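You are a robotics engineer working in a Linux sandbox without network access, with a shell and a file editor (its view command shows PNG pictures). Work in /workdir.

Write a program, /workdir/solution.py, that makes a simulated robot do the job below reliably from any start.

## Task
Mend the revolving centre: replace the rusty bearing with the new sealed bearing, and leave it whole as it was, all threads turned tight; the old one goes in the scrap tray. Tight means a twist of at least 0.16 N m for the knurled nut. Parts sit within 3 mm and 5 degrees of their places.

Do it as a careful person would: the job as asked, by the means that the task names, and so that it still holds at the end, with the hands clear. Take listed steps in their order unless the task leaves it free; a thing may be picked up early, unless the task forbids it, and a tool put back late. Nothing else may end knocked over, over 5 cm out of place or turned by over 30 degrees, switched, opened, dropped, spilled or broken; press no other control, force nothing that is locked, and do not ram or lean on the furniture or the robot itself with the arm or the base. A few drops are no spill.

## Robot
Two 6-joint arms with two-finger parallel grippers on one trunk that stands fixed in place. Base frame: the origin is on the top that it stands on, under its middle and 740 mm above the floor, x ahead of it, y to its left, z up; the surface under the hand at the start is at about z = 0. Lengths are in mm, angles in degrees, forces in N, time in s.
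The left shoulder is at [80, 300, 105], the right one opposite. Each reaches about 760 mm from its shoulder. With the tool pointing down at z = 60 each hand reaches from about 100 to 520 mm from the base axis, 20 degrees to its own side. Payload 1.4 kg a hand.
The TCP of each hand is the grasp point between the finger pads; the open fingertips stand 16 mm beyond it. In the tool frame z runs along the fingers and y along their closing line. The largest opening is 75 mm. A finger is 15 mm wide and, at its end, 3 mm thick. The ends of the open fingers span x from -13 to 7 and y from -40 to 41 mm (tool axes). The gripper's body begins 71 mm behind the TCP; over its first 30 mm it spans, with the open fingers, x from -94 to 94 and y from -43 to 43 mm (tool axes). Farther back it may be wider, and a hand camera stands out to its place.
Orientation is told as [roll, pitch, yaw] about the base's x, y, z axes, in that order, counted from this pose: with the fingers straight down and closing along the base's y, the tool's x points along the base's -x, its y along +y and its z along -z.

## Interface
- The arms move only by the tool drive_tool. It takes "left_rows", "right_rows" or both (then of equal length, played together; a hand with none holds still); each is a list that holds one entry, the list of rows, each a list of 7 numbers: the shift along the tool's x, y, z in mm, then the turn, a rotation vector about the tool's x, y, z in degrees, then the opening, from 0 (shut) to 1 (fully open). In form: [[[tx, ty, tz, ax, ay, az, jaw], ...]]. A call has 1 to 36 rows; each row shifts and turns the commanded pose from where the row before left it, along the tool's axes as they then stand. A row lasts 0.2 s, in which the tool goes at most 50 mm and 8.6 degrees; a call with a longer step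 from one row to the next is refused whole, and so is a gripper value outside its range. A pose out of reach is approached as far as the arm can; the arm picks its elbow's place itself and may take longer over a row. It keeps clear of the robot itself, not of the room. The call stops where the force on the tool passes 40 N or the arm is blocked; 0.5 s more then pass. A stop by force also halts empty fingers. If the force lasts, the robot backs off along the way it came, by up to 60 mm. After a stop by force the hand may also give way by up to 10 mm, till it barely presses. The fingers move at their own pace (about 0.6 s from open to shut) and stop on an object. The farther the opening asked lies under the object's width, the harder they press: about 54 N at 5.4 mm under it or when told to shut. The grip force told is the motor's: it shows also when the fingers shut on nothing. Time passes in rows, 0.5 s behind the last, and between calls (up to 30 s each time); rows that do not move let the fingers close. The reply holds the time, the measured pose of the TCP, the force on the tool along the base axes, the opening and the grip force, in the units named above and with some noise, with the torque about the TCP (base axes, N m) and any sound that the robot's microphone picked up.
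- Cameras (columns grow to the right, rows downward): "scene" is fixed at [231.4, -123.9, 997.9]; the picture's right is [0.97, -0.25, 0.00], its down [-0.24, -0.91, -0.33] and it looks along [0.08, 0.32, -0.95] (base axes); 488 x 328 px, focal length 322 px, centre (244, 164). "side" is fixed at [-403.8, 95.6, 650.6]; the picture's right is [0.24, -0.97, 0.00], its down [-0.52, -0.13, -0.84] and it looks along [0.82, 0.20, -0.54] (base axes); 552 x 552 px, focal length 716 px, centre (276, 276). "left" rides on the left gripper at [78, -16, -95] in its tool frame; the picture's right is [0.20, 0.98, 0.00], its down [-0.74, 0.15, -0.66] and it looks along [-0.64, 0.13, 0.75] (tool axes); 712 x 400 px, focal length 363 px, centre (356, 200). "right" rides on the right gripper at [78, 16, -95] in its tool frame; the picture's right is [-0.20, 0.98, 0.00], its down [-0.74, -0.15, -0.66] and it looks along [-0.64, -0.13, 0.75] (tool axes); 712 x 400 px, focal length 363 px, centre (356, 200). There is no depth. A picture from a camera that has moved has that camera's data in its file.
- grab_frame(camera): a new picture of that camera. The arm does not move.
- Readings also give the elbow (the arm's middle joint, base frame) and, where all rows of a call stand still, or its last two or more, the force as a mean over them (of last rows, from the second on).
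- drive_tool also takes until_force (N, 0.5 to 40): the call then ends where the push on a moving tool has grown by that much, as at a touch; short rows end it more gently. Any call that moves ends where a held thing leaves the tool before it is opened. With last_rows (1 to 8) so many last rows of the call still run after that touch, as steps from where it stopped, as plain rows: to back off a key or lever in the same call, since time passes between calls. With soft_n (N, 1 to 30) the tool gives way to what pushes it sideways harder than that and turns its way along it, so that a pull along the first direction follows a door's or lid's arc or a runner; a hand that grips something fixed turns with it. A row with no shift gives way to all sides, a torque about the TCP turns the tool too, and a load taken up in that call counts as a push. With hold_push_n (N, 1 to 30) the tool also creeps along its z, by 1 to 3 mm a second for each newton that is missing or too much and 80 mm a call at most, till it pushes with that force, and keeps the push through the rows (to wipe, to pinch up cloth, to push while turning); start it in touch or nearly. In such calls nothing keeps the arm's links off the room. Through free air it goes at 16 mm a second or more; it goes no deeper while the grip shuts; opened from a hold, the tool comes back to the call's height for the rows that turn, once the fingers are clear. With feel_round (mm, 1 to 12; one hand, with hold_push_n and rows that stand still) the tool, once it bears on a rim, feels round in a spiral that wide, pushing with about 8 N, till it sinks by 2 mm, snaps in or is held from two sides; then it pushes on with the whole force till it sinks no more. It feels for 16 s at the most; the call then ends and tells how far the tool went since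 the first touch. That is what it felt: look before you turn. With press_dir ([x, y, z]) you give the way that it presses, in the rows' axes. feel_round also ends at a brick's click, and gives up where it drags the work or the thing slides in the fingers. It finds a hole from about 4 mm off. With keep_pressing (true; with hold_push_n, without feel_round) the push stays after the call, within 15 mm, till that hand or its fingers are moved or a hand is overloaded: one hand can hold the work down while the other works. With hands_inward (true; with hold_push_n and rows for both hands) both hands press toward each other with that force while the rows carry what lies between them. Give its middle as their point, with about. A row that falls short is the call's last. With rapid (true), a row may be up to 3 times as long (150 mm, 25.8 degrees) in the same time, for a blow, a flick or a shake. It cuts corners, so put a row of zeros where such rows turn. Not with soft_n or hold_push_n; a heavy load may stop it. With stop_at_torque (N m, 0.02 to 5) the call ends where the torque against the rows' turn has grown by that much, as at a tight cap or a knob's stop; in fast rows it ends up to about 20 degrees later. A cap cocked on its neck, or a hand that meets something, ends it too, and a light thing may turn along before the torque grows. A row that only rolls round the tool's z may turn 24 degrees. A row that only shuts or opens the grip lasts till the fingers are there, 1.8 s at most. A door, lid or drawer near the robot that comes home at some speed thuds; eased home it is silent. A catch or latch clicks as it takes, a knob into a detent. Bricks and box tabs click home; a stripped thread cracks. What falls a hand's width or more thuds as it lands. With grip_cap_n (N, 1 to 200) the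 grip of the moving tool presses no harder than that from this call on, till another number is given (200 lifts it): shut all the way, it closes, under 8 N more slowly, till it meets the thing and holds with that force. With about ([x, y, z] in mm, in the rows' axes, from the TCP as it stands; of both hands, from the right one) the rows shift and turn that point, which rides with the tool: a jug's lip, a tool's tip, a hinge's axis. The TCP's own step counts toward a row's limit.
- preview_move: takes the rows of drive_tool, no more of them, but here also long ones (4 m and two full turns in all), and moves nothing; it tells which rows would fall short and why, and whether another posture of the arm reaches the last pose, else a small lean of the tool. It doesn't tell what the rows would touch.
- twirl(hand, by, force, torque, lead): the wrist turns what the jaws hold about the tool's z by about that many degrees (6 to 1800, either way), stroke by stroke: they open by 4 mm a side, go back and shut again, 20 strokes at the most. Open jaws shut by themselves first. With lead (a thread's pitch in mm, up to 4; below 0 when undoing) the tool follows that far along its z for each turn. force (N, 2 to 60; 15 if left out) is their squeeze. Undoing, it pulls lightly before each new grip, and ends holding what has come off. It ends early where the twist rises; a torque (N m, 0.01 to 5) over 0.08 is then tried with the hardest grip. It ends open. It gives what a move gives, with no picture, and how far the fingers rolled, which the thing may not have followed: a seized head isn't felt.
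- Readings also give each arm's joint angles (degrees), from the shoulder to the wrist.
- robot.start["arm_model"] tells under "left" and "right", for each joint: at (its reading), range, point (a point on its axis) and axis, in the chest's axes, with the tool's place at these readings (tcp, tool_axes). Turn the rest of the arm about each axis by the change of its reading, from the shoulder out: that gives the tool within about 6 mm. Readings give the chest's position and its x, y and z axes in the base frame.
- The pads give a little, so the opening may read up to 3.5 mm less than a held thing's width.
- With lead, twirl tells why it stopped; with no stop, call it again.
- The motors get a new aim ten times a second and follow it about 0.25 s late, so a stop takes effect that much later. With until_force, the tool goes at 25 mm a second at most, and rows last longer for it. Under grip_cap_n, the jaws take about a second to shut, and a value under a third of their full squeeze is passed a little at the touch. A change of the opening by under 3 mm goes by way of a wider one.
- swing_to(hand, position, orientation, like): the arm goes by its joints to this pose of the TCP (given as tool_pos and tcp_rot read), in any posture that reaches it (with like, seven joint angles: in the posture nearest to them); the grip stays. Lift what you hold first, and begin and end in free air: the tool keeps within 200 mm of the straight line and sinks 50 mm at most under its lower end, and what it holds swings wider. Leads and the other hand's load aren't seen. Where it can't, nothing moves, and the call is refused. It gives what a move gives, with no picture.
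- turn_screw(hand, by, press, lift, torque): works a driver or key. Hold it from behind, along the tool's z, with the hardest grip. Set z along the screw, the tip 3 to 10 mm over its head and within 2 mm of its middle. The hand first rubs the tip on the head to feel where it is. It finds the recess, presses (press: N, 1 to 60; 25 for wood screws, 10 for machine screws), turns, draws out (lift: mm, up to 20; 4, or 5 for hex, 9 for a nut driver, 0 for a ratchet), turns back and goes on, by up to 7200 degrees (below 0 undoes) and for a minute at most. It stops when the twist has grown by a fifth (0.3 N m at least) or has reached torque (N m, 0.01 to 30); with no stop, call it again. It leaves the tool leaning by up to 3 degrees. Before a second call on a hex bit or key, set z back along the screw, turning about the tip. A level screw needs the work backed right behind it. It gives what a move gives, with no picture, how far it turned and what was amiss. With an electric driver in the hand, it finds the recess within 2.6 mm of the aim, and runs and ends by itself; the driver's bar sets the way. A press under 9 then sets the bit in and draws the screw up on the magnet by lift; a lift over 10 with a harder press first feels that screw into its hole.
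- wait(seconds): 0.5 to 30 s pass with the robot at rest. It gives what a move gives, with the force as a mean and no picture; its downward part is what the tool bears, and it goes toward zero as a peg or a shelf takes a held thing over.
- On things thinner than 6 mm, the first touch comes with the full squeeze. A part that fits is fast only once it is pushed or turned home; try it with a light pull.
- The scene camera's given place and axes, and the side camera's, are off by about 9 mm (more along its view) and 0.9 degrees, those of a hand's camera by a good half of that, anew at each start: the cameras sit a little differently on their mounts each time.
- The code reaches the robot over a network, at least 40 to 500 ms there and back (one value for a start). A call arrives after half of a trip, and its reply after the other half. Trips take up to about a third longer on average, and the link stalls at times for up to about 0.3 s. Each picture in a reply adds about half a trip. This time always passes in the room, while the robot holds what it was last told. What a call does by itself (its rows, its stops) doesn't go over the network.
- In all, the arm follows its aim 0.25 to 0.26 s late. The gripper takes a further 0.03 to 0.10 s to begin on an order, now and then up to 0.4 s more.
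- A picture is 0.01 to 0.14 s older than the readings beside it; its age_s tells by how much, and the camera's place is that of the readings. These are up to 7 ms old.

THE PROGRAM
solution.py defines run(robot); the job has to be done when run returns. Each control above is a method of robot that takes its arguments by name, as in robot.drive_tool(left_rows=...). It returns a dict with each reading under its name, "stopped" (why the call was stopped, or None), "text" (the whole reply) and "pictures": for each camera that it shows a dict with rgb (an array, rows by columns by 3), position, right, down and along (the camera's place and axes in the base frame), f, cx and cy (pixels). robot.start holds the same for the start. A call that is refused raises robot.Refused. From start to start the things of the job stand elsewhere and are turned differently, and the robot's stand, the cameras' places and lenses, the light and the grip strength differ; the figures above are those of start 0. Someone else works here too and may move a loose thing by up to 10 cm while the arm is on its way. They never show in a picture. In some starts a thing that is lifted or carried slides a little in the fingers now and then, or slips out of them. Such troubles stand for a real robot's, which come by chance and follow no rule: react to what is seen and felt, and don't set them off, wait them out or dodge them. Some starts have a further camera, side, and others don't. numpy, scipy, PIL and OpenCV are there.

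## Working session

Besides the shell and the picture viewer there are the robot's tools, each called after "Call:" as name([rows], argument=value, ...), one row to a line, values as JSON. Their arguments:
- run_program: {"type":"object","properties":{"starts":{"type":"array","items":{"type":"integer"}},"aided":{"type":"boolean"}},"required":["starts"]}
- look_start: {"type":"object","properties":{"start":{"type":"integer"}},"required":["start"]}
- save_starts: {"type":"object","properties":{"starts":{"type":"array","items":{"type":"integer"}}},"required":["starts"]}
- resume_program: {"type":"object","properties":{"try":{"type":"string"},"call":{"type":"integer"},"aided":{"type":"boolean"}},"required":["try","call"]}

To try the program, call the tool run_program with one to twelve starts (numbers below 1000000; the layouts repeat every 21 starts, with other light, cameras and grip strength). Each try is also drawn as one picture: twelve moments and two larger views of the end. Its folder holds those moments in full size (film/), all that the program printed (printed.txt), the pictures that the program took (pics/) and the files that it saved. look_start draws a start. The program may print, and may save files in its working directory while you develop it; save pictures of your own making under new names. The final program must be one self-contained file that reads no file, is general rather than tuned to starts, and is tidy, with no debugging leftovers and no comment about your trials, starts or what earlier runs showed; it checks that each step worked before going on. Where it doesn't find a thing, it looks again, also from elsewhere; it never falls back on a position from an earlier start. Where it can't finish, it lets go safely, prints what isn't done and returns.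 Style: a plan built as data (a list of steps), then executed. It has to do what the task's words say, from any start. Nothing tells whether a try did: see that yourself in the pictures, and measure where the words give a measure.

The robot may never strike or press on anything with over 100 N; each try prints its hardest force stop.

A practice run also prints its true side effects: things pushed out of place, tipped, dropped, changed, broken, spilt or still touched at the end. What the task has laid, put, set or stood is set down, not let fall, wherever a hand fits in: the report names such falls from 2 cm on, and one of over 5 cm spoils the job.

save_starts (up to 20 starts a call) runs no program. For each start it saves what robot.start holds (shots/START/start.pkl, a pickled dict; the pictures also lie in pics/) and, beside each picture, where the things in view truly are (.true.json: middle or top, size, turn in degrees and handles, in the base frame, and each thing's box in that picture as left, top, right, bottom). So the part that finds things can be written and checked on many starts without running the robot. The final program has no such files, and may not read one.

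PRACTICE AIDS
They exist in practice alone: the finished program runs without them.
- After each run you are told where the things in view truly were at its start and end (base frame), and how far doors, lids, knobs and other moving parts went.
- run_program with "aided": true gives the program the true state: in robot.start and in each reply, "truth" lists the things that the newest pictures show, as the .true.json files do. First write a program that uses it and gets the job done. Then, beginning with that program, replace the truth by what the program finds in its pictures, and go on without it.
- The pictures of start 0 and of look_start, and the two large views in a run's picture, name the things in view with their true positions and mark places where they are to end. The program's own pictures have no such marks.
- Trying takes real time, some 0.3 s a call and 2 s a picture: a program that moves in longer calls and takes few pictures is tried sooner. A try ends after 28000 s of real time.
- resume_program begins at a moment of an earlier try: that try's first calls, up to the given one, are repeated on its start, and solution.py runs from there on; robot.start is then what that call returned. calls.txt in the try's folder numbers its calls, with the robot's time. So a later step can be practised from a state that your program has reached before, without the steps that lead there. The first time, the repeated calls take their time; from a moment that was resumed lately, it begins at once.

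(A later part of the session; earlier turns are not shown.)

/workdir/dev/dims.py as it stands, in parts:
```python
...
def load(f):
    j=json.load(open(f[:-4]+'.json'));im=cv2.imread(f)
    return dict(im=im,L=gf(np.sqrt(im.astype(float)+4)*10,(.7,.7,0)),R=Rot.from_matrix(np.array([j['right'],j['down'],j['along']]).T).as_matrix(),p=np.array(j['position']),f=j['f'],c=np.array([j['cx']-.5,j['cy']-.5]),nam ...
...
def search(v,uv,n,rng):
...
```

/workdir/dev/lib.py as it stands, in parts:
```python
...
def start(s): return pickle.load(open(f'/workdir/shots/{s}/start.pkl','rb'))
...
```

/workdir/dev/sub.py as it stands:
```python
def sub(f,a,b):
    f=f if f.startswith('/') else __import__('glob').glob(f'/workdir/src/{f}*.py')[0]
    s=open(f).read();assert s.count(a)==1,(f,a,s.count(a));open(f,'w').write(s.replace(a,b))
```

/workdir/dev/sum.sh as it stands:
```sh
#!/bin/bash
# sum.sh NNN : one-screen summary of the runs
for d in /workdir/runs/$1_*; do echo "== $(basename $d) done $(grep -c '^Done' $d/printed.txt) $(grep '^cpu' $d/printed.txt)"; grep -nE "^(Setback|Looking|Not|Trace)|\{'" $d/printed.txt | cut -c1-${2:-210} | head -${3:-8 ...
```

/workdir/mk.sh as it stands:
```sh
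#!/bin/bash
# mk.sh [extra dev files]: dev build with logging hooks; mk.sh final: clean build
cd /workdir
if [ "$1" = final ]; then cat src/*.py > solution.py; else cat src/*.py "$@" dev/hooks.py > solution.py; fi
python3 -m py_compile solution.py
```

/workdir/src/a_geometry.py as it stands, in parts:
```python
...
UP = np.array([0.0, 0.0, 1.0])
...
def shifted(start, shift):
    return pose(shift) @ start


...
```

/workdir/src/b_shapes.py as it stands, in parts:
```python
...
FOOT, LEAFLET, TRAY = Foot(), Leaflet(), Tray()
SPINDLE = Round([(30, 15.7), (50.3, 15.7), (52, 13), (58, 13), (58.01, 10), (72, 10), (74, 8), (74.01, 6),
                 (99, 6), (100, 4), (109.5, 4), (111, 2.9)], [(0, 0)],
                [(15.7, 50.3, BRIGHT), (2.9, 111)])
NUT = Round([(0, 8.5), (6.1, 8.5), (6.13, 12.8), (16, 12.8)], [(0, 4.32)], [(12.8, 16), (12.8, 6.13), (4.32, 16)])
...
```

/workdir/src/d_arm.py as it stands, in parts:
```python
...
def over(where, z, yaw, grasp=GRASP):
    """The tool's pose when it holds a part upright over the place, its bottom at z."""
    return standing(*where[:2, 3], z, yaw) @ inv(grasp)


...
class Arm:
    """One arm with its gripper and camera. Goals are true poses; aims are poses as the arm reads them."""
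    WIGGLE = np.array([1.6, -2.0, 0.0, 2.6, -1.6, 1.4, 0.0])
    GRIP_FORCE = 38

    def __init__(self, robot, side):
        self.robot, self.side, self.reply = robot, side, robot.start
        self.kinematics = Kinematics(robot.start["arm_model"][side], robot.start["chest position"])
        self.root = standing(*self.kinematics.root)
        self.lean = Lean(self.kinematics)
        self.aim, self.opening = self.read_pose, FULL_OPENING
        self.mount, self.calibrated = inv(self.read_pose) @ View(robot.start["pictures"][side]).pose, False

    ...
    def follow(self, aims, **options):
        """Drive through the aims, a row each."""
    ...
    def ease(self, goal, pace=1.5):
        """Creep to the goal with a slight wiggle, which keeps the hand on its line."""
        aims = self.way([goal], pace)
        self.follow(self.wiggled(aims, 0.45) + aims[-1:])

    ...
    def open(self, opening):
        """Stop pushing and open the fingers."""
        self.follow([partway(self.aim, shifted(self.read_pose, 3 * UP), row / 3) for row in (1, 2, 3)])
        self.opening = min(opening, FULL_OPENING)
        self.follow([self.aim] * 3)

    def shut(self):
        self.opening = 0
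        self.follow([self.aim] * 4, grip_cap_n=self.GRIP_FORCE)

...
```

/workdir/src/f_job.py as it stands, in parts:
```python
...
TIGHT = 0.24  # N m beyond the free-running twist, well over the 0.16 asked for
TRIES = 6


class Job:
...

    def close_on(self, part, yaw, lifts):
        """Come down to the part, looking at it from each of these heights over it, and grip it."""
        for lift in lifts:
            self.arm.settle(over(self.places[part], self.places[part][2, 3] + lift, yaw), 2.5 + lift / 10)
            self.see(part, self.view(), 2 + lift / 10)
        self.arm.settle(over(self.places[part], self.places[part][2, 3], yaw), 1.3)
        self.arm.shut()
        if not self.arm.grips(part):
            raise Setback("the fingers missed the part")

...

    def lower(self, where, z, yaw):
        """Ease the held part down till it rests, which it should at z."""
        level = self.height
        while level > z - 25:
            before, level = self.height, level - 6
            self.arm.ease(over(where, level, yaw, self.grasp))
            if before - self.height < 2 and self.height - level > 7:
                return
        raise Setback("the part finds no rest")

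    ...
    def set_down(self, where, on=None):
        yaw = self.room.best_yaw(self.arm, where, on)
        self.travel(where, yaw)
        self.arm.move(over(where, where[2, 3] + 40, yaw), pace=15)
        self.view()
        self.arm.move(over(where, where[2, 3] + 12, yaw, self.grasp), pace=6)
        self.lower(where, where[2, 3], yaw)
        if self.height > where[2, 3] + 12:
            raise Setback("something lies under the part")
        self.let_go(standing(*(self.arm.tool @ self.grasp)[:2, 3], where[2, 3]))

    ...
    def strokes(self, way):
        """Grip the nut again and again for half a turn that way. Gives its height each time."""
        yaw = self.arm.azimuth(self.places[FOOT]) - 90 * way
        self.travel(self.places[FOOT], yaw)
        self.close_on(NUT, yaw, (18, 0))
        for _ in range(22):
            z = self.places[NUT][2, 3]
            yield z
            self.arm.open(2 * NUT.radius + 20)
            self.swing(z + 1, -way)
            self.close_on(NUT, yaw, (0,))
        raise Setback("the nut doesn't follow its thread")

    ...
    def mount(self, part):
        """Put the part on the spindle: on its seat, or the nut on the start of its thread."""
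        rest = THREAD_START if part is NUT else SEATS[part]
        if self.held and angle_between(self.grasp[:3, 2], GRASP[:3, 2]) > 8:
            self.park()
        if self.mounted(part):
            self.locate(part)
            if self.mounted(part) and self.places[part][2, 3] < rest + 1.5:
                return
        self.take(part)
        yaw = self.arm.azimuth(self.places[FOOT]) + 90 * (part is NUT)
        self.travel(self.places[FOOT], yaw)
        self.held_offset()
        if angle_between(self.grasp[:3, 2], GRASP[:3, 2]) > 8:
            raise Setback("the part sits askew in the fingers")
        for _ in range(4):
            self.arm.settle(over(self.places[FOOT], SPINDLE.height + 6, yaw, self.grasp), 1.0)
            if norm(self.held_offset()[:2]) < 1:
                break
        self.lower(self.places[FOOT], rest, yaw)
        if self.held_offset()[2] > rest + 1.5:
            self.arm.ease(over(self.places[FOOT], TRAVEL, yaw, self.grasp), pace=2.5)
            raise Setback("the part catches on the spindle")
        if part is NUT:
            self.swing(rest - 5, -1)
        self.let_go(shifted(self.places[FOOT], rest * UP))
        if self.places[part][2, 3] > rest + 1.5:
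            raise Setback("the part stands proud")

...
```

```bash
cd /workdir && p(){ echo "-- $1"; sed -n "$2p" runs/$1/printed.txt | cut -c1-${3:-150}; }; p 017_start18 176,216; p 017_start18 440,480
```

```text
-- 017_start18
    fit#36 v21 see NUT 0.77 g [-0.5  0.4  0. ] z 106.7
  c113 t334 l shut<close_on 4 [265.3 245.8 123.4] [   0.2   -1.7 -104.4] F [-1.1  0.7 -0.5] Tz 0.03 w 24.7 33.6 
  c114 t340 l swing<unscrew 24 [265.  247.2 126.5] [ 0.2  0.9 72.9] F [2.4 0.2 1.1] Tz -0.06 w 24.7 33.2 
  c115 t342 l ease<unscrew 10 [265.2 246.5 135.9] [-0.4  1.3 73.2] F [-1.7  0.  -2.3] Tz 0.05 w 24.7 33.1 
  c116 t344 l ease<take 8 [265.1 245.8 151.7] [-0.4  1.3 73.1] F [-1.1 -0.6 -2.7] Tz -0.01 w 24.7 33.2 
    free_spot   [390. 180.   0.]@0
  c117 t348 l travel<look_at 16 [348.  197.3 153.6] [ -1.6  -0.9 -18.7] F [-3.6  0.4 -2.7] Tz 0.04 w 24.7 33.3 
      TRUE knurled nut [348.0, 200.0, 145.0] 1 -42.0
    fit#37 v22 view NUT 0.68 g [-0.1  0.3  0.6  0.5  0. ] held [-0.3  0.1 20.4] [0.5 0.1 0. ]
    bare v22  True
      TRUE knurled nut [348.0, 200.0, 145.0] 1 -43.0
    best_yaw   10.04
  c120 t351 l travel<set_down 5 [386.8 181.3 156. ] [-2.6 -2.   7.7] F [-5.1  1.6 -2.6] Tz -0.07 w 24.7 33.2 
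  c121 t353 l set_down<park 7 [391.7 178.8  68.4] [-1.9 -0.3  9.4] F [-0.1 -0.5  1.3] Tz -0.02 w 24.7 33.7 
      TRUE knurled nut [392.0, 179.0, 59.0] 1 -15.0
    fit#38 v23 view NUT 0.77 g [-0.1  0.3  0.6 -0.  -0. ] held [-0.3  0.2 20.4] [-0.  -0.2  0. ]
  c123 t355 l set_down<park 5 [392.  178.6  41.8] [-2.1 -0.7  9.4] F [-0.3 -0.3  1.3] Tz -0.07 w 24.7 33.8 
  c124 t356 l ease<lower 5 [390.5 179.6  39.5] [-1.9 -0.1  9.6] F [-2.6  0.2 -1.5] Tz -0.01 w 24.7 33.3 
  c125 t358 l ease<lower 6 [391.1 179.2  38.1] [-1.9 -0.2  9.6] F [-0.2  0.2  0.2] Tz -0.04 w 24.7 32.6 
Setback in 'unscrew the nut and lay it aside': something lies under the part.
    free_spot   [390. 180.   0.]@0
  c126 t361 l rise<travel 11 [394.1 179.6 144.4] [-2.3 -1.   9.7] F [-0.7  0.3 -2.4] Tz -0.02 w 24.7 33.3 
  c127 t362 l rise<travel 1 [392.  179.9 151.6] [-2.6 -1.6  9.6] F [ 1.2 -0.5 -1.4] Tz 0.0 w 24.7 33.0 
  c128 t364 l travel<look_at 5 [349.1 195.4 152. ] [ -1.6   0.8 -17.8] F [ 3.9 -1.1  2.5] Tz 0.04 w 24.7 33.3 
      TRUE knurled nut [349.0, 198.0, 142.0] 1 -42.0
    fit#39 v24 view NUT 0.75 g [-0.1  0.2  0.6  0.2 -0. ] held [-0.3  0.1 20.4] [ 0.2 -0.1 -0. ]
    bare v24  True
      TRUE knurled nut [350.0, 198.0, 142.0] 1 -43.0
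    best_yaw   10.04
  c131 t366 l travel<set_down 5 [387.2 179.7 157.2] [-2.7 -2.1  7.7] F [-5.2  1.7 -2.2] Tz -0.01 w 24.7 33.0 
  c132 t368 l set_down<park 7 [389.9 179.7  70. ] [-2.  -0.3  9.4] F [-0.2 -0.2  0.8] Tz 0.0 w 24.7 33.3 
      TRUE knurled nut [391.0, 180.0, 60.0] 1 -14.0
    fit#40 v25 view NUT 0.75 g [-0.1  0.3  0.6 -0.  -0. ] held [-0.3  0.2 20.4] [-0.  -0.2  0. ]
  c134 t370 l set_down<park 5 [390.7 179.1  41.4] [-2.1 -0.6  9.4] F [-0.3  0.4  1.5] Tz -0.01 w 24.7 33.0 
  c135 t372 l ease<lower 5 [390.1 180.5  39.5] [-2.  -0.1  9.7] F [-0.6 -0.3 -0.8] Tz -0.02 w 24.7 33.8 
  c136 t374 l ease<lower 6 [390.1 180.6  35.6] [-2.  -0.1  9.7] F [-2.7  0.4 -0.8] Tz 0.0 w 24.7 33.8 
  c137 t375 l ease<lower 6 [389.4 179.1  29.7] [-2.  -0.1  9.5] F [-2.2  0.5 -0.5] Tz -0.03 w 24.7 33.5 
  c138 t377 l ease<lower 6 [391.  179.2  23.2] [-2.   0.   9.6] F [ 0.8 -0.4  0.9] Tz -0.03 w 24.7 33.6 
  c139 t379 l ease<lower 6 [390.4 179.7  18.1] [-2.  -0.1  9.6] F [-2.7  0.   0.3] Tz -0.03 w 24.7 33.2 
  c140 t380 l ease<lower 6 [391.4 179.7  17.4] [-2.1 -0.2  9.7] F [-1.6 -0.2  3.5] Tz -0.01 w 24.7 33.4 
  c141 t382 l open<let_go 3 [391.  179.7  18.3] [-2.1 -0.2  9.7] F [-0.1  0.5 -1.5] Tz 0.02 w 24.7 32.9 
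-- 017_start18
    fit#90 v61 view NUT 0.74 g [-0.4  0.3 -0.1  0.3 -0. ] held [-0.9  0.2 18.8] [ 0.3 -0.1 -0. ]
    fit#91 v61 sight FOOT+SPINDLE+SEALED+CONE 0.74 g [-0.3  0.2 -0.5 -0.  -0.6  0. ] 
    sight [264.4 247.1   0. ] grasp at [269.3 247.7 134.1] lean [1.4 0.3 0.5]
    held_offset   [  5.    1.6 134. ]
  c287 t674 l settle<mount 17 [265.  248.5 131.6] [ 0.2  1.4 75.3] F [-0.3  0.4  0. ] Tz -0.04 w 25.1 32.4 
  c288 t678 l settle<mount 16 [264.  247.7 135.1] [-0.3  1.4 76. ] F [0.1 0.6 0.3] Tz 0.01 w 25.1 32.3 
  c289 t681 l settle<mount 16 [263.8 245.8 134.8] [-0.3  1.4 75.5] F [-0.7  0.1 -1.2] Tz -0.01 w 25.1 32.8 
      TRUE knurled nut [264.0, 250.0, 126.0] 0 52.0
    fit#92 v62 view NUT 0.68 g [-0.3  0.2 -0.1 -0.1  0. ] held [-0.8  0.2 18.7] [-0.1  0.1  0. ]
    fit#93 v62 sight FOOT+SPINDLE+SEALED+CONE 0.75 g [-0.3 -0.2  0.3 -0.2 -0.6 -0. ] 
    sight [264.  245.9   0. ] grasp at [263.7 245.8 116.3] lean [1.3 0.3 0.5]
    held_offset   [ -0.3   0.7 116.8]
  c291 t684 l ease<lower 6 [262.3 242.8 129.2] [-0.2  1.4 75.4] F [1.1 0.1 0.3] Tz -0.02 w 25.1 33.0 
  c292 t686 l ease<lower 6 [264.6 243.6 127.2] [-1.2  1.2 75.7] F [-0.3 -0.7  2.4] Tz -0.02 w 25.1 32.8 
  c293 t688 l ease<lower 5 [264.4 243.5 126.9] [-2.   1.4 76. ] F [-1.7  0.1  6.1] Tz 0.01 w 25.1 32.8 
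      TRUE knurled nut [265.0, 247.0, 118.0] 1 52.0
    fit#94 v63 view NUT 0.67 g [-0.2  0.2 -0.3 -0.   0. ] held [-0.4  0.2 18.2] [-0.   0.2  0. ]
    fit#95 v63 sight FOOT+SPINDLE+SEALED+CONE 0.80 g [-0.5 -0.1  0.5  0.2  0.3 -0. ] 
    sight [264.5 246.7   0. ] grasp at [264.8 243.3 108.4] lean [1.3 0.3 0.5]
    held_offset   [  0.3  -2.9 109.6]
  c295 t693 l ease<mount 16 [263.2 245.  150.2] [-0.6  1.5 76.1] F [-1.6 -0.8 -2.6] Tz 0.05 w 25.1 33.6 
Setback in 'put the nut on its thread': the part catches on the spindle.
  c296 t694 l travel<mount 4 [262.7 244.8 151.3] [-0.5  1.5 76.1] F [-1.6  0.8 -2.5] Tz 0.03 w 25.1 33.4 
      TRUE knurled nut [263.0, 248.0, 142.0] 0 52.0
    fit#96 v64 view NUT 0.70 g [-0.3  0.2 -0.1  0.3 -0.1] held [-0.9  0.1 18.7] [ 0.3 -0.3 -0. ]
    fit#97 v64 sight FOOT+SPINDLE+SEALED+CONE 0.75 g [-0.2 -0.1 -0.3 -0.2  0.   0. ] 
    sight [264.2 246.7   0. ] grasp at [262.6 244.7 132.8] lean [1.3 0.3 0.5]
    held_offset   [ -1.4  -1.1 132.9]
  c298 t699 l settle<mount 17 [263.9 245.8 135. ] [-0.1  1.7 75.8] F [-0.3 -1.2 -0.2] Tz 0.02 w 25.1 33.0 
      TRUE knurled nut [264.0, 248.0, 126.0] 1 52.0
    fit#98 v65 view NUT 0.68 g [-0.3  0.3 -0.2  0.2 -0.1] held [-0.8  0.2 18.6] [ 0.2 -0.3 -0. ]
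    fit#99 v65 sight FOOT+SPINDLE+SEALED+CONE 0.78 g [-0.1 -0.1 -0.   0.1  0.2  0. ] 
    sight [264.3 247.1   0. ] grasp at [263.7 245.7 116.6] lean [1.3 0.3 0.6]
    held_offset   [ -0.5  -0.6 116.9]
  c300 t702 l ease<lower 6 [263.5 245.5 129. ] [-0.1  1.7 75.6] F [0.4 0.1 1.2] Tz 0.05 w 25.1 32.9 
  c301 t704 l ease<lower 6 [264.4 246.2 124.2] [-0.3  1.2 75.5] F [-0.3  0.5 -0.3] Tz -0.01 w 25.1 33.4 
  c302 t706 l ease<lower 6 [264.4 246.3 123.7] [-0.8  1.1 75.4] F [0.5 1.  5.4] Tz 0.0 w 25.1 32.7 
  c303 t708 l ease<lower 6 [264.4 246.1 123.2] [-1.9  0.9 75.5] F [ 1.   0.9 11. ] Tz -0.03 w 25.1 33.0 
      TRUE knurled nut [265.0, 250.0, 115.0] 0 52.0
    fit#100 v66 view NUT 0.68 g [-0.2  0.3 -0.4 -0.5  0.1] held [-0.4  0.3 18.1] [-0.5  0.7  0. ]
    fit#101 v66 sight FOOT+SPINDLE+SEALED+CONE 0.80 g [ 0.1 -0.1  0.5  0.  -0.6 -0.1] 
```

```bash
cd /workdir && python3 - <<'E'
import re,glob,numpy as np
for f in sorted(glob.glob('runs/01[267]_*/printed.txt')):
    for i,l in enumerate(open(f)):
        m=re.search(r'view (\w+) ([\d.]+) .*held \[(.*?)\] \[(.*?)\]',l)
        if m:
            p=np.array(m[3].split(),float);r=np.array(m[4].split(),float)
            if np.abs(p-[0,0,19]).max()>2.3 or np.abs(r).max()>2 or float(m[2])<.55: print(f[5:-12],i+1,m[1],m[2],p,r)
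E
sed -n 210,215p runs/017_start11/calls.txt | cut -c1-300; grep -h "left the tool" runs/017_start11/printed.txt | cut -c100-400
cat > dev/e10.py <<'E'
def run(robot):
    import pickle
    model=MODEL
    robot.start['arm_model']=model
    robot.start['pictures']=robot.grab_frame(camera='left')['pictures']
    a=Arm(robot,'left');a.GRIP_FORCE=CAP
    a.shut()
    try:
        for k in range(12):
            a.follow([shifted(a.aim,12*UP*(k<11))]) if STEP else a.follow([shifted(a.aim,11.5*UP*(i+1)*(k==0)) for i in range(12)])
    except Setback: print(a.reply['text'][:300])
    for _ in range(3): robot.grab_frame(camera='scene')
E
python3 - <<'E'
import pickle
d=pickle.load(open('/workdir/shots/11/start.pkl','rb'))
open('/workdir/dev/model.py','w').write('MODEL='+repr(d['arm_model'])+'\n')
E
echo "CAP=8;STEP=0" > dev/p.py; ./mk.sh dev/model.py dev/p.py dev/e10.py
```

```text
012_start1 182 NUT 0.63 [ 2.   0.  19.1] [-0.3  2.9 -0. ]
012_start1 455 NUT 0.73 [ 0.8  0.  18.1] [-0.4  2.3 -0. ]
012_start3 178 NUT 0.67 [ 1.6  0.  18.9] [-0.   3.9  0. ]
016_start14 329 SEALED 0.76 [ 3.   0.3 27.2] [-0.1  1.6  0. ]
016_start14 337 SEALED 0.74 [ 3.   0.3 27.2] [-0.1  1.6  0. ]
016_start14 354 SEALED 0.69 [ 2.9  0.3 27.2] [-0.1  1.4  0. ]
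016_start14 386 CONE 0.78 [ 0.2  0.2 22.5] [ 0.   0.8 -0. ]
016_start14 393 CONE 0.69 [ 0.2  0.2 22.6] [0.1 0.9 0. ]
016_start14 399 CONE 0.74 [ 0.2  0.1 22.6] [0.1 0.9 0. ]
016_start14 416 CONE 0.69 [ 0.4  0.2 22.4] [-0.1  1.   0. ]
016_start3 187 NUT 0.68 [ 0.5 -0.1 17.9] [-0.2  3.2  0. ]
016_start9 220 CONE 0.82 [-0.   0.2 23.7] [-0.2 -0.7  0. ]
016_start9 228 CONE 0.81 [ 0.   0.2 23.6] [-0.2 -0.7  0. ]
017_start15 220 CONE 0.76 [ 0.1  0.2 18. ] [-0.4 -2.4  0. ]
017_start15 226 CONE 0.74 [ 0.1  0.1 17.7] [-0.3 -2.6 -0. ]
017_start15 285 RUSTY 0.85 [-0.4  0.3 21.3] [ 0.  -0.4 -0. ]
017_start15 290 RUSTY 0.85 [-0.5  0.3 21.4] [ 0.  -0.5  0. ]
017_start15 297 RUSTY 0.84 [-0.5  0.3 21.3] [ 0.1 -0.6  0. ]
017_start15 416 CONE 0.81 [ 0.1  0.1 17.9] [-0.   2.3 -0. ]
017_start15 423 CONE 0.78 [ 0.1  0.2 17.9] [-0.1  2.3  0. ]
017_start15 429 CONE 0.80 [ 0.1  0.2 17.9] [-0.1  2.3 -0. ]
017_start15 446 CONE 0.73 [ 0.3  0.2 17.8] [-0.2  2.8  0. ]
017_start16 434 NUT 0.65 [ 0.2 -0.1 19.4] [ 0.   3.4 -0. ]
017_start16 442 NUT 0.67 [ 0.2 -0.1 19.3] [-1.   3.4 -0. ]
017_start16 450 NUT 0.66 [ 0.1  0.  19.8] [-0.9  4.2  0. ]
017_start4 192 NUT 0.62 [ 1.7  0.1 16.9] [-0.1  4.4 -0. ]
017_start5 177 NUT 0.58 [ 0.5  0.2 18.1] [0.2 4.  0. ]
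017_start5 260 RUSTY 0.81 [-0.6  0.3 22.2] [-0.2 -1.3 -0. ]
017_start5 411 NUT 0.66 [ 1.2  0.3 18.6] [ 0.6  4.2 -0. ]
017_start5 419 NUT 0.61 [ 1.   0.2 18.8] [0.6 3.7 0. ]
017_start5 425 NUT 0.64 [ 1.2  0.3 18.6] [0.7 3.7 0. ]
017_start5 433 NUT 0.62 [ 0.5  0.2 19.9] [ 0.   3.9 -0. ]
017_start6 258 RUSTY 0.82 [-0.2  0.3 21.6] [-0.1 -0.7  0. ]
017_start6 264 RUSTY 0.80 [-0.1  0.3 21.5] [-0.2 -0.8  0. ]
017_start6 301 SEALED 0.70 [ 0.8  0.3 23. ] [-0.2 -0.3  0. ]
017_start6 309 SEALED 0.72 [ 0.8  0.3 23.1] [-0.2 -0.4  0. ]
017_start6 326 SEALED 0.68 [ 0.8  0.4 23.1] [-0.4 -0.4  0. ]
017_start7 261 RUSTY 0.75 [-0.3  0.5 23.9] [-0.2 -0.9  0. ]
017_start7 268 RUSTY 0.82 [-0.3  0.4 23.7] [-0.2 -1.3  0. ]
210 596.3 s drive_tool
211 596.7 s grab_frame
212 601.1 s drive_tool
213 605.3 s drive_tool
214 606.0 s preview_move
215 608.0 s drive_tool
.0 0.1 {'stopped': 'stopped in row 17 (left hand): the held thing left the tool; the commanded pose is now the measured one', 'heard': 'thud'}
 left the tool; the commanded pose is now the measured one.
.0 0.0 {'stopped': 'stopped in row 12 (left hand): the held thing left the tool; the commanded pose is now the measured one', 'heard': 'thud'}
he commanded pose is now the measured one.
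```

Call:
resume_program(try="017_start11", call=211, aided=true)

```text
start 11: the program ran to its end; ended at 607 s after 6 calls; force stops 0; side effects: none; picture: runs/018_start11/film.png
truly, at the start (base frame, mm): sealed bearing middle [170.0, 200.0, 8.0], turned 52.0 degrees; cone head middle [265.0, 250.0, 79.0], turned -90.0 degrees; knurled nut middle [265.0, 250.0, 108.0], turned -90.0 degrees; scrap top [152.0, 483.0, 4.0], turned -94.0 degrees; leaflet middle [566.0, 256.0, 133.0], turned -84.0 degrees; scrap tray middle [152.0, 483.0, 15.0], turned -94.0 degrees
truly, at the end (base frame, mm): sealed bearing middle [196.0, 194.0, 8.0], turned 56.0 degrees; cone head middle [363.0, 358.0, 20.0], turned -65.0 degrees; knurled nut middle [391.0, 197.0, 8.0], turned -17.0 degrees; rusty bearing middle [154.0, 482.0, 12.0], turned 80.0 degrees; scrap top [152.0, 483.0, 4.0], turned -94.0 degrees; scrap tray middle [152.0, 483.0, 15.0], turned -94.0 degrees; leaflet middle [566.0, 256.0, 133.0], turned -84.0 degrees
```

```bash
cd /workdir && grep -v '^$' runs/018*/printed.txt | cut -c1-200
```

```text
      TRUE sealed bearing [170.0, 200.0, 8.0] 0 52.0
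      TRUE cone head [363.0, 358.0, 20.0] 0 -65.0
      TRUE knurled nut [391.0, 197.0, 8.0] 0 -17.0
      TRUE scrap tray [152.0, 483.0, 15.0] 0 -94.0
      TRUE leaflet [566.0, 256.0, 133.0] 0 -84.0
  c2 t601 l shut 4 [169.6 190.4  19.7] [   1.6   -1.  -118.4] F [-0.5  0.   0.3] Tz 0.01 w 41.4 11.3 
  c3 t606 l  12 [170.2 191.1 154.6] [   1.9   -1.2 -118.6] F [ 0.4  0.5 -0.3] Tz 0.0 w 24.3 0.0 {'stopped': 'stopped in row 12 (left hand): the held thing left the tool; the commanded pose is now the 
t: 605.6
left_tool_pos: [170.2, 191.1, 154.6]
left_tcp_rot: [1.9, -1.2, -118.6]
left_ft_force: [0.4, 0.5, -0.3]
left_wrist_torque: [-0.03, -0.02, 0.0]
left_grip_width: 24.3
left_grasp_force: 0.0
left_joint angles: [58.7, -23.3, 0.0, 116.1, 85.0, 89.9, -59.9]
left_elbow: [14.9, 373.2, 349.7]
right_to
      TRUE sealed bearing [196.0, 194.0, 8.0] 180 56.0
      TRUE rusty bearing [154.0, 482.0, 12.0] 0 80.0
cpu 0 views 1
```

```bash
cd /workdir && echo "CAP=16;STEP=0" > dev/p.py; ./mk.sh dev/model.py dev/p.py dev/e10.py
```

```text
(no output)
```

Call:
resume_program(try="017_start11", call=211, aided=true)

```text
start 11: the program ran to its end; ended at 606 s after 6 calls; force stops 0; side effects: none; picture: runs/019_start11/film.png
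truly, at the start (base frame, mm): sealed bearing middle [170.0, 200.0, 8.0], turned 52.0 degrees; cone head middle [265.0, 250.0, 79.0], turned -90.0 degrees; knurled nut middle [265.0, 250.0, 108.0], turned -90.0 degrees; scrap top [152.0, 483.0, 4.0], turned -94.0 degrees; leaflet middle [566.0, 256.0, 133.0], turned -84.0 degrees; scrap tray middle [152.0, 483.0, 15.0], turned -94.0 degrees
truly, at the end (base frame, mm): sealed bearing middle [174.0, 195.0, 8.0], turned 48.0 degrees; cone head middle [363.0, 358.0, 20.0], turned -65.0 degrees; knurled nut middle [391.0, 197.0, 8.0], turned -17.0 degrees; rusty bearing middle [154.0, 482.0, 12.0], turned 80.0 degrees; scrap top [152.0, 483.0, 4.0], turned -94.0 degrees; scrap tray middle [152.0, 483.0, 15.0], turned -94.0 degrees; leaflet middle [566.0, 256.0, 133.0], turned -84.0 degrees
```

```bash
cd /workdir && echo "CAP=4;STEP=0" > dev/p.py; ./mk.sh dev/model.py dev/p.py dev/e10.py
```

```text
(no output)
```

Call:
resume_program(try="017_start11", call=211, aided=true)

```text
start 11: the program ran to its end; ended at 642 s after 17 calls; force stops 0; side effects: tc bearing is still touched; picture: runs/020_start11/film.png
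truly, at the start (base frame, mm): sealed bearing middle [170.0, 200.0, 8.0], turned 52.0 degrees; cone head middle [265.0, 250.0, 79.0], turned -90.0 degrees; knurled nut middle [265.0, 250.0, 108.0], turned -90.0 degrees; scrap top [152.0, 483.0, 4.0], turned -94.0 degrees; leaflet middle [566.0, 256.0, 133.0], turned -84.0 degrees; scrap tray middle [152.0, 483.0, 15.0], turned -94.0 degrees
truly, at the end (base frame, mm): sealed bearing middle [170.0, 197.0, 144.0], turned 51.0 degrees; cone head middle [363.0, 358.0, 20.0], turned -65.0 degrees; knurled nut middle [391.0, 197.0, 8.0], turned -17.0 degrees; rusty bearing middle [154.0, 482.0, 12.0], turned 80.0 degrees; scrap top [152.0, 483.0, 4.0], turned -94.0 degrees; scrap tray middle [152.0, 483.0, 15.0], turned -94.0 degrees; leaflet middle [566.0, 256.0, 133.0], turned -84.0 degrees
```

```bash
cd /workdir && echo "CAP=36;STEP=0" > dev/p.py; ./mk.sh dev/model.py dev/p.py dev/e10.py
```

```text
(no output)
```

Call:
resume_program(try="017_start11", call=211, aided=true)

```text
start 11: the program ran to its end; ended at 641 s after 17 calls; force stops 0; side effects: tc bearing is still touched; picture: runs/021_start11/film.png
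truly, at the start (base frame, mm): sealed bearing middle [170.0, 200.0, 8.0], turned 52.0 degrees; cone head middle [265.0, 250.0, 79.0], turned -90.0 degrees; knurled nut middle [265.0, 250.0, 108.0], turned -90.0 degrees; scrap top [152.0, 483.0, 4.0], turned -94.0 degrees; leaflet middle [566.0, 256.0, 133.0], turned -84.0 degrees; scrap tray middle [152.0, 483.0, 15.0], turned -94.0 degrees
truly, at the end (base frame, mm): sealed bearing middle [170.0, 196.0, 144.0], turned 51.0 degrees; cone head middle [363.0, 358.0, 20.0], turned -65.0 degrees; knurled nut middle [391.0, 197.0, 8.0], turned -17.0 degrees; rusty bearing middle [154.0, 482.0, 12.0], turned 80.0 degrees; scrap top [152.0, 483.0, 4.0], turned -94.0 degrees; scrap tray middle [152.0, 483.0, 15.0], turned -94.0 degrees; leaflet middle [566.0, 256.0, 133.0], turned -84.0 degrees
```

```bash
cd /workdir && grep -hE 'sealed|^  c' runs/019*/printed.txt runs/02[01]*/printed.txt | cut -c1-120
```

```text
      TRUE sealed bearing [170.0, 200.0, 8.0] 0 52.0
  c2 t601 l shut 4 [169.8 190.4  19.7] [   1.7   -1.  -118.4] F [ 0.3 -2.  -0.3] Tz 0.01 w 41.1 14.3 
  c3 t604 l  12 [171.6 190.1  93.3] [   1.7   -1.  -118.5] F [-0.2  0.1  0.5] Tz 0.02 w 21.0 0.0 {'stopped': 'stopped in
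      TRUE sealed bearing [174.0, 195.0, 8.0] 0 48.0
      TRUE sealed bearing [170.0, 200.0, 8.0] 0 52.0
  c2 t601 l shut 4 [169.8 190.4  19.7] [   1.7   -1.  -118.4] F [ 0.3 -2.  -0.4] Tz 0.01 w 41.3 6.0 
  c3 t605 l  12 [171.8 190.  154.1] [   2.4   -1.4 -118.7] F [-0.5  2.2 -2.6] Tz -0.02 w 41.3 6.1 
  c4 t608 l  12 [170.6 191.6 154.3] [   1.9   -1.2 -118.7] F [ 0.2  2.6 -2.8] Tz -0.02 w 41.3 5.6 
  c5 t611 l  12 [170.6 191.3 154.5] [   1.9   -1.2 -118.7] F [ 0.1  0.7 -3.4] Tz -0.02 w 41.3 6.1 
  c6 t614 l  12 [170.6 191.2 154.7] [   2.    -1.2 -118.7] F [ 1.8  1.5 -1.9] Tz -0.04 w 41.3 6.1 
  c7 t618 l  12 [170.7 191.3 155. ] [   2.    -1.2 -118.8] F [ 0.2  1.4 -2. ] Tz -0.05 w 41.3 5.6 
  c8 t621 l  12 [170.7 191.1 155.2] [   2.    -1.3 -118.8] F [ 0.3  2.9 -2. ] Tz -0.05 w 41.3 6.1 
  c9 t624 l  12 [170.7 191.  155.3] [   2.    -1.3 -118.8] F [ 0.5  1.  -2.8] Tz -0.02 w 41.3 6.5 
  c10 t627 l  12 [170.7 190.9 155.4] [   2.    -1.3 -118.8] F [-0.8  0.9 -1.2] Tz -0.04 w 41.3 5.9 
  c11 t631 l  12 [170.7 190.8 155.5] [   2.1   -1.3 -118.8] F [-0.2  1.8 -2.6] Tz -0.03 w 41.3 6.1 
  c12 t634 l  12 [170.8 190.6 155.5] [   2.1   -1.3 -118.8] F [ 0.4  1.6 -1. ] Tz 0.0 w 41.3 5.8 
  c13 t637 l  12 [170.8 190.5 155.6] [   2.1   -1.3 -118.8] F [ 0.1  0.7 -2. ] Tz 0.01 w 41.3 5.6 
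  c14 t640 l  12 [170.8 190.5 155.7] [   2.1   -1.3 -118.8] F [ 0.2  0.8 -1.8] Tz -0.03 w 41.3 6.0 
      TRUE sealed bearing [170.0, 197.0, 144.0] 1 51.0
      TRUE sealed bearing [170.0, 200.0, 8.0] 0 52.0
  c2 t600 l shut 4 [169.9 190.4  19.6] [   1.6   -1.  -118.4] F [-0.8 -0.2 -0.7] Tz 0.01 w 40.8 30.4 
  c3 t604 l  12 [171.3 189.4 153.6] [   2.3   -1.5 -118.7] F [-0.3  2.3 -2.6] Tz -0.03 w 40.8 30.5 
  c4 t607 l  12 [170.  191.  153.8] [   1.9   -1.2 -118.8] F [ 0.   2.7 -3. ] Tz -0.02 w 40.8 30.0 
  c5 t610 l  12 [170.1 190.8 154.1] [   1.9   -1.2 -118.8] F [-0.3  0.7 -3.7] Tz -0.01 w 40.8 30.5 
  c6 t614 l  12 [170.2 190.7 154.3] [   1.9   -1.3 -118.8] F [ 1.5  1.5 -2.3] Tz -0.03 w 40.8 30.5 
  c7 t617 l  12 [170.3 190.8 154.7] [   2.    -1.3 -118.8] F [ 0.3  1.8 -3. ] Tz -0.01 w 40.8 30.2 
  c8 t620 l  12 [170.3 190.6 154.8] [   2.    -1.3 -118.8] F [ 0.3  1.6 -3. ] Tz -0.05 w 40.8 30.3 
  c9 t623 l  12 [170.4 190.5 155. ] [   2.    -1.3 -118.8] F [-0.3  1.  -2.8] Tz 0.0 w 40.8 29.7 
  c10 t627 l  12 [170.4 190.4 155.2] [   2.    -1.3 -118.8] F [-0.1  0.9 -2.8] Tz -0.03 w 40.8 30.4 
  c11 t630 l  12 [170.3 190.1 155.2] [   2.1   -1.4 -118.8] F [-0.4  1.8 -2.8] Tz -0.03 w 40.8 30.5 
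  c12 t633 l  12 [170.4 190.  155.3] [   2.1   -1.4 -118.8] F [ 0.2  1.6 -1.2] Tz 0.0 w 40.8 30.2 
  c13 t636 l  12 [170.4 189.9 155.4] [   2.1   -1.4 -118.8] F [-0.1  0.7 -2.2] Tz 0.01 w 40.8 30.0 
  c14 t640 l  12 [170.4 189.8 155.6] [   2.1   -1.4 -118.8] F [ 0.   0.8 -2. ] Tz -0.03 w 40.8 30.4 
      TRUE sealed bearing [170.0, 196.0, 144.0] 1 51.0
```

```bash
cd /workdir/dev && python3 - <<'E'
from sub import sub
sub('f_','''        level = self.height
        while level > z - 25:
            before, level = self.height, level - 6
            self.arm.ease(over(where, level, yaw, self.grasp))
            if before - self.height < 2 and self.height - level > 7:
                return
''','''        heights = [self.height]
        for level in np.arange(start - 5, z - 35, -5):
            self.arm.ease(over(where, level, yaw, self.grasp))
            heights.append(self.height)
            if len(heights) > 3 and heights[-3] - heights[-1] < 3:
                return
''')
sub('f_','''    def lower(self, where, z, yaw):
        """Ease the held part down till it rests, which it should at z."""''','''    def lower(self, where, start, z, yaw):
        """Ease the held part down from the start height till it rests, which it should at z."""''')
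sub('f_','self.lower(where, where[2, 3], yaw)','self.lower(where, where[2, 3] + 12, where[2, 3], yaw)')
sub('f_','self.lower(self.places[FOOT], rest, yaw)','self.lower(self.places[FOOT], SPINDLE.height + 6, rest, yaw)')
sub('d_','''    GRIP_FORCE = 38
''','')
sub('d_','''    def shut(self):
        self.opening = 0
        self.follow([self.aim] * 4, grip_cap_n=self.GRIP_FORCE)''','''    def shut(self, force):
        self.opening = 0
        self.follow([self.aim] * 4, grip_cap_n=force)''')
sub('f_','def close_on(self, part, yaw, lifts):','def close_on(self, part, yaw, lifts, force=CARRYING_GRIP):')
sub('f_','self.arm.shut()','self.arm.shut(force)')
sub('f_','self.close_on(NUT, yaw, (18, 0))','self.close_on(NUT, yaw, (18, 0), TURNING_GRIP)')
sub('f_','self.close_on(NUT, yaw, (0,))','self.close_on(NUT, yaw, (0,), TURNING_GRIP)')
sub('f_','TRIES = 6\n','CARRYING_GRIP, TURNING_GRIP = 18, 38  # N\nTRIES = 6\n')
E
cd .. && ./mk.sh
```

```text
(no output)
```

Call:
run_program(starts=[19,20,21,22,23,24,25,26,27,28,29,30], aided=true)

```text
start 19: the program ran to its end; ended at 1005 s after 465 calls; force stops 0; side effects: none; picture: runs/022_start19/film.png
truly, at the start (base frame, mm): sealed bearing middle [305.0, 129.0, 8.0], turned 71.0 degrees; cone head middle [265.0, 300.0, 79.0], turned -90.0 degrees; knurled nut middle [265.0, 300.0, 108.0], turned -90.0 degrees; scrap top [141.0, 539.0, 4.0], turned -96.0 degrees; leaflet middle [536.0, 321.0, 133.0], turned -90.0 degrees; scrap tray middle [141.0, 539.0, 15.0], turned -96.0 degrees
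truly, at the end (base frame, mm): sealed bearing middle [265.0, 300.0, 66.0], turned 106.0 degrees; cone head middle [265.0, 300.0, 79.0], turned -89.0 degrees; knurled nut middle [265.0, 300.0, 108.0], turned 12.0 degrees; rusty bearing middle [149.0, 539.0, 12.0], turned -20.0 degrees; scrap tray middle [141.0, 539.0, 15.0], turned -96.0 degrees

start 20: the program ran to its end; ended at 1131 s after 486 calls; force stops 0; side effects: none; picture: runs/022_start20/film.png
truly, at the start (base frame, mm): sealed bearing middle [325.0, 122.0, 8.0], turned 45.0 degrees; cone head middle [265.0, 200.0, 79.0], turned -90.0 degrees; knurled nut middle [265.0, 200.0, 108.0], turned -90.0 degrees; scrap top [242.0, 386.0, 4.0], turned -83.0 degrees; leaflet middle [528.0, 224.0, 133.0], turned -89.0 degrees; scrap tray middle [242.0, 386.0, 15.0], turned -83.0 degrees
truly, at the end (base frame, mm): sealed bearing middle [265.0, 200.0, 66.0], turned 15.0 degrees; cone head middle [265.0, 200.0, 79.0], turned -114.0 degrees; knurled nut middle [265.0, 200.0, 108.0], turned 68.0 degrees; scrap top [242.0, 386.0, 4.0], turned -83.0 degrees; scrap tray middle [242.0, 386.0, 15.0], turned -83.0 degrees

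start 21: the program ran to its end; ended at 1228 s after 481 calls; force stops 0; side effects: none; picture: runs/022_start21/film.png
truly, at the start (base frame, mm): sealed bearing middle [240.0, 224.0, 8.0], turned 142.0 degrees; cone head middle [293.0, 131.0, 79.0], turned -135.0 degrees; knurled nut middle [293.0, 131.0, 108.0], turned -135.0 degrees; scrap top [401.0, 318.0, 4.0], turned -132.0 degrees; scrap tray middle [401.0, 318.0, 15.0], turned -132.0 degrees; leaflet middle [518.0, 10.0, 133.0], turned -147.0 degrees
truly, at the end (base frame, mm): sealed bearing middle [293.0, 131.0, 66.0], turned 39.0 degrees; cone head middle [293.0, 131.0, 79.0], turned -135.0 degrees; knurled nut middle [293.0, 131.0, 108.0], turned 9.0 degrees; rusty bearing middle [406.0, 316.0, 12.0], turned -96.0 degrees; scrap top [401.0, 318.0, 4.0], turned -132.0 degrees; scrap tray middle [401.0, 318.0, 15.0], turned -132.0 degrees

start 22: the program ran to its end; ended at 1117 s after 493 calls; force stops 0; side effects: none; picture: runs/022_start22/film.png
truly, at the start (base frame, mm): sealed bearing middle [229.0, 244.0, 8.0], turned 72.0 degrees; cone head middle [364.0, 202.0, 79.0], turned -135.0 degrees; knurled nut middle [364.0, 202.0, 108.0], turned -135.0 degrees; scrap top [460.0, 441.0, 4.0], turned -143.0 degrees; scrap tray middle [460.0, 441.0, 15.0], turned -143.0 degrees; leaflet middle [609.0, 56.0, 133.0], turned -148.0 degrees
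truly, at the end (base frame, mm): sealed bearing middle [364.0, 201.0, 66.0], turned -25.0 degrees; cone head middle [364.0, 202.0, 79.0], turned -136.0 degrees; knurled nut middle [364.0, 202.0, 108.0], turned 49.0 degrees; rusty bearing middle [464.0, 445.0, 12.0], turned -97.0 degrees; scrap top [460.0, 441.0, 4.0], turned -143.0 degrees; scrap tray middle [460.0, 441.0, 15.0], turned -143.0 degrees

start 23: the program ran to its end; ended at 1126 s after 467 calls; force stops 0; side effects: none; picture: runs/022_start23/film.png
truly, at the start (base frame, mm): sealed bearing middle [345.0, 157.0, 8.0], turned 10.0 degrees; cone head middle [265.0, 250.0, 79.0], turned -90.0 degrees; knurled nut middle [265.0, 250.0, 108.0], turned -90.0 degrees; scrap top [332.0, 455.0, 4.0], turned -96.0 degrees; leaflet middle [566.0, 237.0, 133.0], turned -98.0 degrees; scrap tray middle [332.0, 455.0, 15.0], turned -96.0 degrees
truly, at the end (base frame, mm): sealed bearing middle [265.0, 250.0, 66.0], turned 7.0 degrees; cone head middle [265.0, 250.0, 79.0], turned -92.0 degrees; knurled nut middle [265.0, 250.0, 108.0], turned 60.0 degrees; rusty bearing middle [337.0, 458.0, 12.0], turned -47.0 degrees; scrap top [332.0, 455.0, 4.0], turned -96.0 degrees; scrap tray middle [332.0, 455.0, 15.0], turned -96.0 degrees

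start 24: the program ran to its end; ended at 1193 s after 542 calls; force stops 0; side effects: none; picture: runs/022_start24/film.png
truly, at the start (base frame, mm): sealed bearing middle [123.0, -179.0, 8.0], turned 45.0 degrees; cone head middle [265.0, 50.0, 79.0], turned -90.0 degrees; knurled nut middle [265.0, 50.0, 108.0], turned -90.0 degrees; scrap top [261.0, 283.0, 4.0], turned -59.0 degrees; scrap tray middle [261.0, 283.0, 15.0], turned -59.0 degrees; leaflet middle [515.0, -34.0, 133.0], turned -100.0 degrees
truly, at the end (base frame, mm): sealed bearing middle [265.0, 50.0, 66.0], turned -111.0 degrees; cone head middle [265.0, 50.0, 79.0], turned -91.0 degrees; knurled nut middle [265.0, 50.0, 108.0], turned 66.0 degrees; rusty bearing middle [266.0, 288.0, 12.0], turned -44.0 degrees; scrap top [261.0, 284.0, 4.0], turned -59.0 degrees; scrap tray middle [261.0, 284.0, 15.0], turned -59.0 degrees

start 25: the program ran to its end; ended at 1091 s after 499 calls; force stops 0; side effects: none; picture: runs/022_start25/film.png
truly, at the start (base frame, mm): sealed bearing middle [215.0, 98.0, 8.0], turned 103.0 degrees; cone head middle [265.0, 250.0, 79.0], turned -90.0 degrees; knurled nut middle [265.0, 250.0, 108.0], turned -90.0 degrees; scrap top [188.0, 511.0, 4.0], turned -115.0 degrees; leaflet middle [521.0, 117.0, 133.0], turned -84.0 degrees; scrap tray middle [188.0, 511.0, 15.0], turned -115.0 degrees
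truly, at the end (base frame, mm): sealed bearing middle [265.0, 250.0, 66.0], turned 141.0 degrees; cone head middle [265.0, 250.0, 79.0], turned -91.0 degrees; knurled nut middle [265.0, 250.0, 108.0], turned 93.0 degrees; scrap top [188.0, 511.0, 4.0], turned -115.0 degrees; scrap tray middle [188.0, 511.0, 15.0], turned -115.0 degrees

start 26: the program ran to its end; ended at 1029 s after 464 calls; force stops 0; side effects: none; picture: runs/022_start26/film.png
truly, at the start (base frame, mm): sealed bearing middle [256.0, 93.0, 8.0], turned 35.0 degrees; cone head middle [265.0, 200.0, 79.0], turned -90.0 degrees; knurled nut middle [265.0, 200.0, 108.0], turned -90.0 degrees; scrap top [292.0, 488.0, 4.0], turned -102.0 degrees; scrap tray middle [292.0, 488.0, 15.0], turned -102.0 degrees; leaflet middle [528.0, 126.0, 133.0], turned -72.0 degrees
truly, at the end (base frame, mm): sealed bearing middle [265.0, 200.0, 66.0], turned 71.0 degrees; cone head middle [265.0, 200.0, 79.0], turned -120.0 degrees; knurled nut middle [265.0, 200.0, 108.0], turned 50.0 degrees; rusty bearing middle [294.0, 488.0, 12.0], turned -24.0 degrees; scrap top [292.0, 488.0, 4.0], turned -102.0 degrees; scrap tray middle [292.0, 488.0, 15.0], turned -102.0 degrees

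start 27: the program ran to its end; ended at 1057 s after 471 calls; force stops 0; side effects: none; picture: runs/022_start27/film.png
truly, at the start (base frame, mm): sealed bearing middle [286.0, 70.0, 8.0], turned -163.0 degrees; cone head middle [265.0, 300.0, 79.0], turned -90.0 degrees; knurled nut middle [265.0, 300.0, 108.0], turned -90.0 degrees; scrap top [276.0, 518.0, 4.0], turned -91.0 degrees; leaflet middle [560.0, 281.0, 133.0], turned -76.0 degrees; scrap tray middle [276.0, 518.0, 15.0], turned -91.0 degrees
truly, at the end (base frame, mm): sealed bearing middle [265.0, 300.0, 66.0], turned -116.0 degrees; cone head middle [265.0, 300.0, 79.0], turned -89.0 degrees; knurled nut middle [265.0, 300.0, 108.0], turned 39.0 degrees; rusty bearing middle [279.0, 523.0, 12.0], turned -44.0 degrees; scrap top [276.0, 518.0, 4.0], turned -91.0 degrees; scrap tray middle [276.0, 518.0, 15.0], turned -91.0 degrees

start 28: the program ran to its end; ended at 1061 s after 478 calls; force stops 0; side effects: none; picture: runs/022_start28/film.png
truly, at the start (base frame, mm): sealed bearing middle [244.0, 167.0, 8.0], turned 41.0 degrees; cone head middle [364.0, 202.0, 79.0], turned -135.0 degrees; knurled nut middle [364.0, 202.0, 108.0], turned -135.0 degrees; scrap top [506.0, 325.0, 4.0], turned -122.0 degrees; scrap tray middle [506.0, 325.0, 15.0], turned -122.0 degrees; leaflet middle [622.0, 69.0, 133.0], turned -145.0 degrees
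truly, at the end (base frame, mm): sealed bearing middle [364.0, 201.0, 66.0], turned 119.0 degrees; cone head middle [364.0, 201.0, 79.0], turned -135.0 degrees; knurled nut middle [364.0, 202.0, 108.0], turned 13.0 degrees; rusty bearing middle [513.0, 324.0, 12.0], turned -114.0 degrees; scrap top [506.0, 325.0, 4.0], turned -122.0 degrees

start 29: the program ran to its end; ended at 1046 s after 469 calls; force stops 0; side effects: none; picture: runs/022_start29/film.png
truly, at the start (base frame, mm): sealed bearing middle [87.0, 52.0, 8.0], turned -157.0 degrees; cone head middle [265.0, 250.0, 79.0], turned -90.0 degrees; knurled nut middle [265.0, 250.0, 108.0], turned -90.0 degrees; scrap top [151.0, 469.0, 4.0], turned -78.0 degrees; leaflet middle [553.0, 243.0, 133.0], turned -87.0 degrees; scrap tray middle [151.0, 469.0, 15.0], turned -78.0 degrees
truly, at the end (base frame, mm): sealed bearing middle [265.0, 250.0, 66.0], turned -166.0 degrees; cone head middle [265.0, 250.0, 79.0], turned -89.0 degrees; knurled nut middle [265.0, 250.0, 108.0], turned 52.0 degrees; rusty bearing middle [155.0, 468.0, 12.0], turned -12.0 degrees; scrap top [151.0, 469.0, 4.0], turned -78.0 degrees; scrap tray middle [151.0, 469.0, 15.0], turned -78.0 degrees

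start 30: the program ran to its end; ended at 1039 s after 455 calls; force stops 0; side effects: none; picture: runs/022_start30/film.png
truly, at the start (base frame, mm): sealed bearing middle [124.0, 56.0, 8.0], turned 125.0 degrees; cone head middle [215.0, 300.0, 79.0], turned -90.0 degrees; knurled nut middle [215.0, 300.0, 108.0], turned -90.0 degrees; scrap top [201.0, 588.0, 4.0], turned -80.0 degrees; leaflet middle [449.0, 311.0, 133.0], turned -92.0 degrees; scrap tray middle [201.0, 588.0, 15.0], turned -80.0 degrees
truly, at the end (base frame, mm): sealed bearing middle [215.0, 300.0, 66.0], turned -160.0 degrees; cone head middle [215.0, 300.0, 79.0], turned -90.0 degrees; knurled nut middle [215.0, 300.0, 108.0], turned 56.0 degrees; rusty bearing middle [204.0, 590.0, 12.0], turned -28.0 degrees; scrap top [201.0, 588.0, 4.0], turned -80.0 degrees; scrap tray middle [201.0, 588.0, 15.0], turned -80.0 degrees; leaflet middle [449.0, 311.0, 133.0], turned -92.0 degrees; red tape gun middle [189.0, -906.0, 29.0], turned 10.0 degrees
```

```bash
cd /workdir && sed -i 's/(Setback|Looking|Not|Trace)|\\{'"'"'/(Setback|Not|Trace)|^Looking further: [^t]|^Looking further: the[^ ]|^Looking further: the [^p]/' dev/sum.sh && dev/sum.sh 022 130 6
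```

```text
== 022_start19 done 10 cpu 107 views 79
== 022_start20 done 10 cpu 106 views 79
== 022_start21 done 10 cpu 110 views 83
== 022_start22 done 10 cpu 115 views 82
292:Setback in 'fit the sealed bearing': the part isn't where it was.
== 022_start23 done 10 cpu 103 views 77
== 022_start24 done 10 cpu 127 views 86
== 022_start25 done 10 cpu 108 views 79
== 022_start26 done 10 cpu 109 views 77
== 022_start27 done 10 cpu 107 views 77
== 022_start28 done 10 cpu 119 views 77
== 022_start29 done 10 cpu 103 views 77
== 022_start30 done 10 cpu 105 views 77
```

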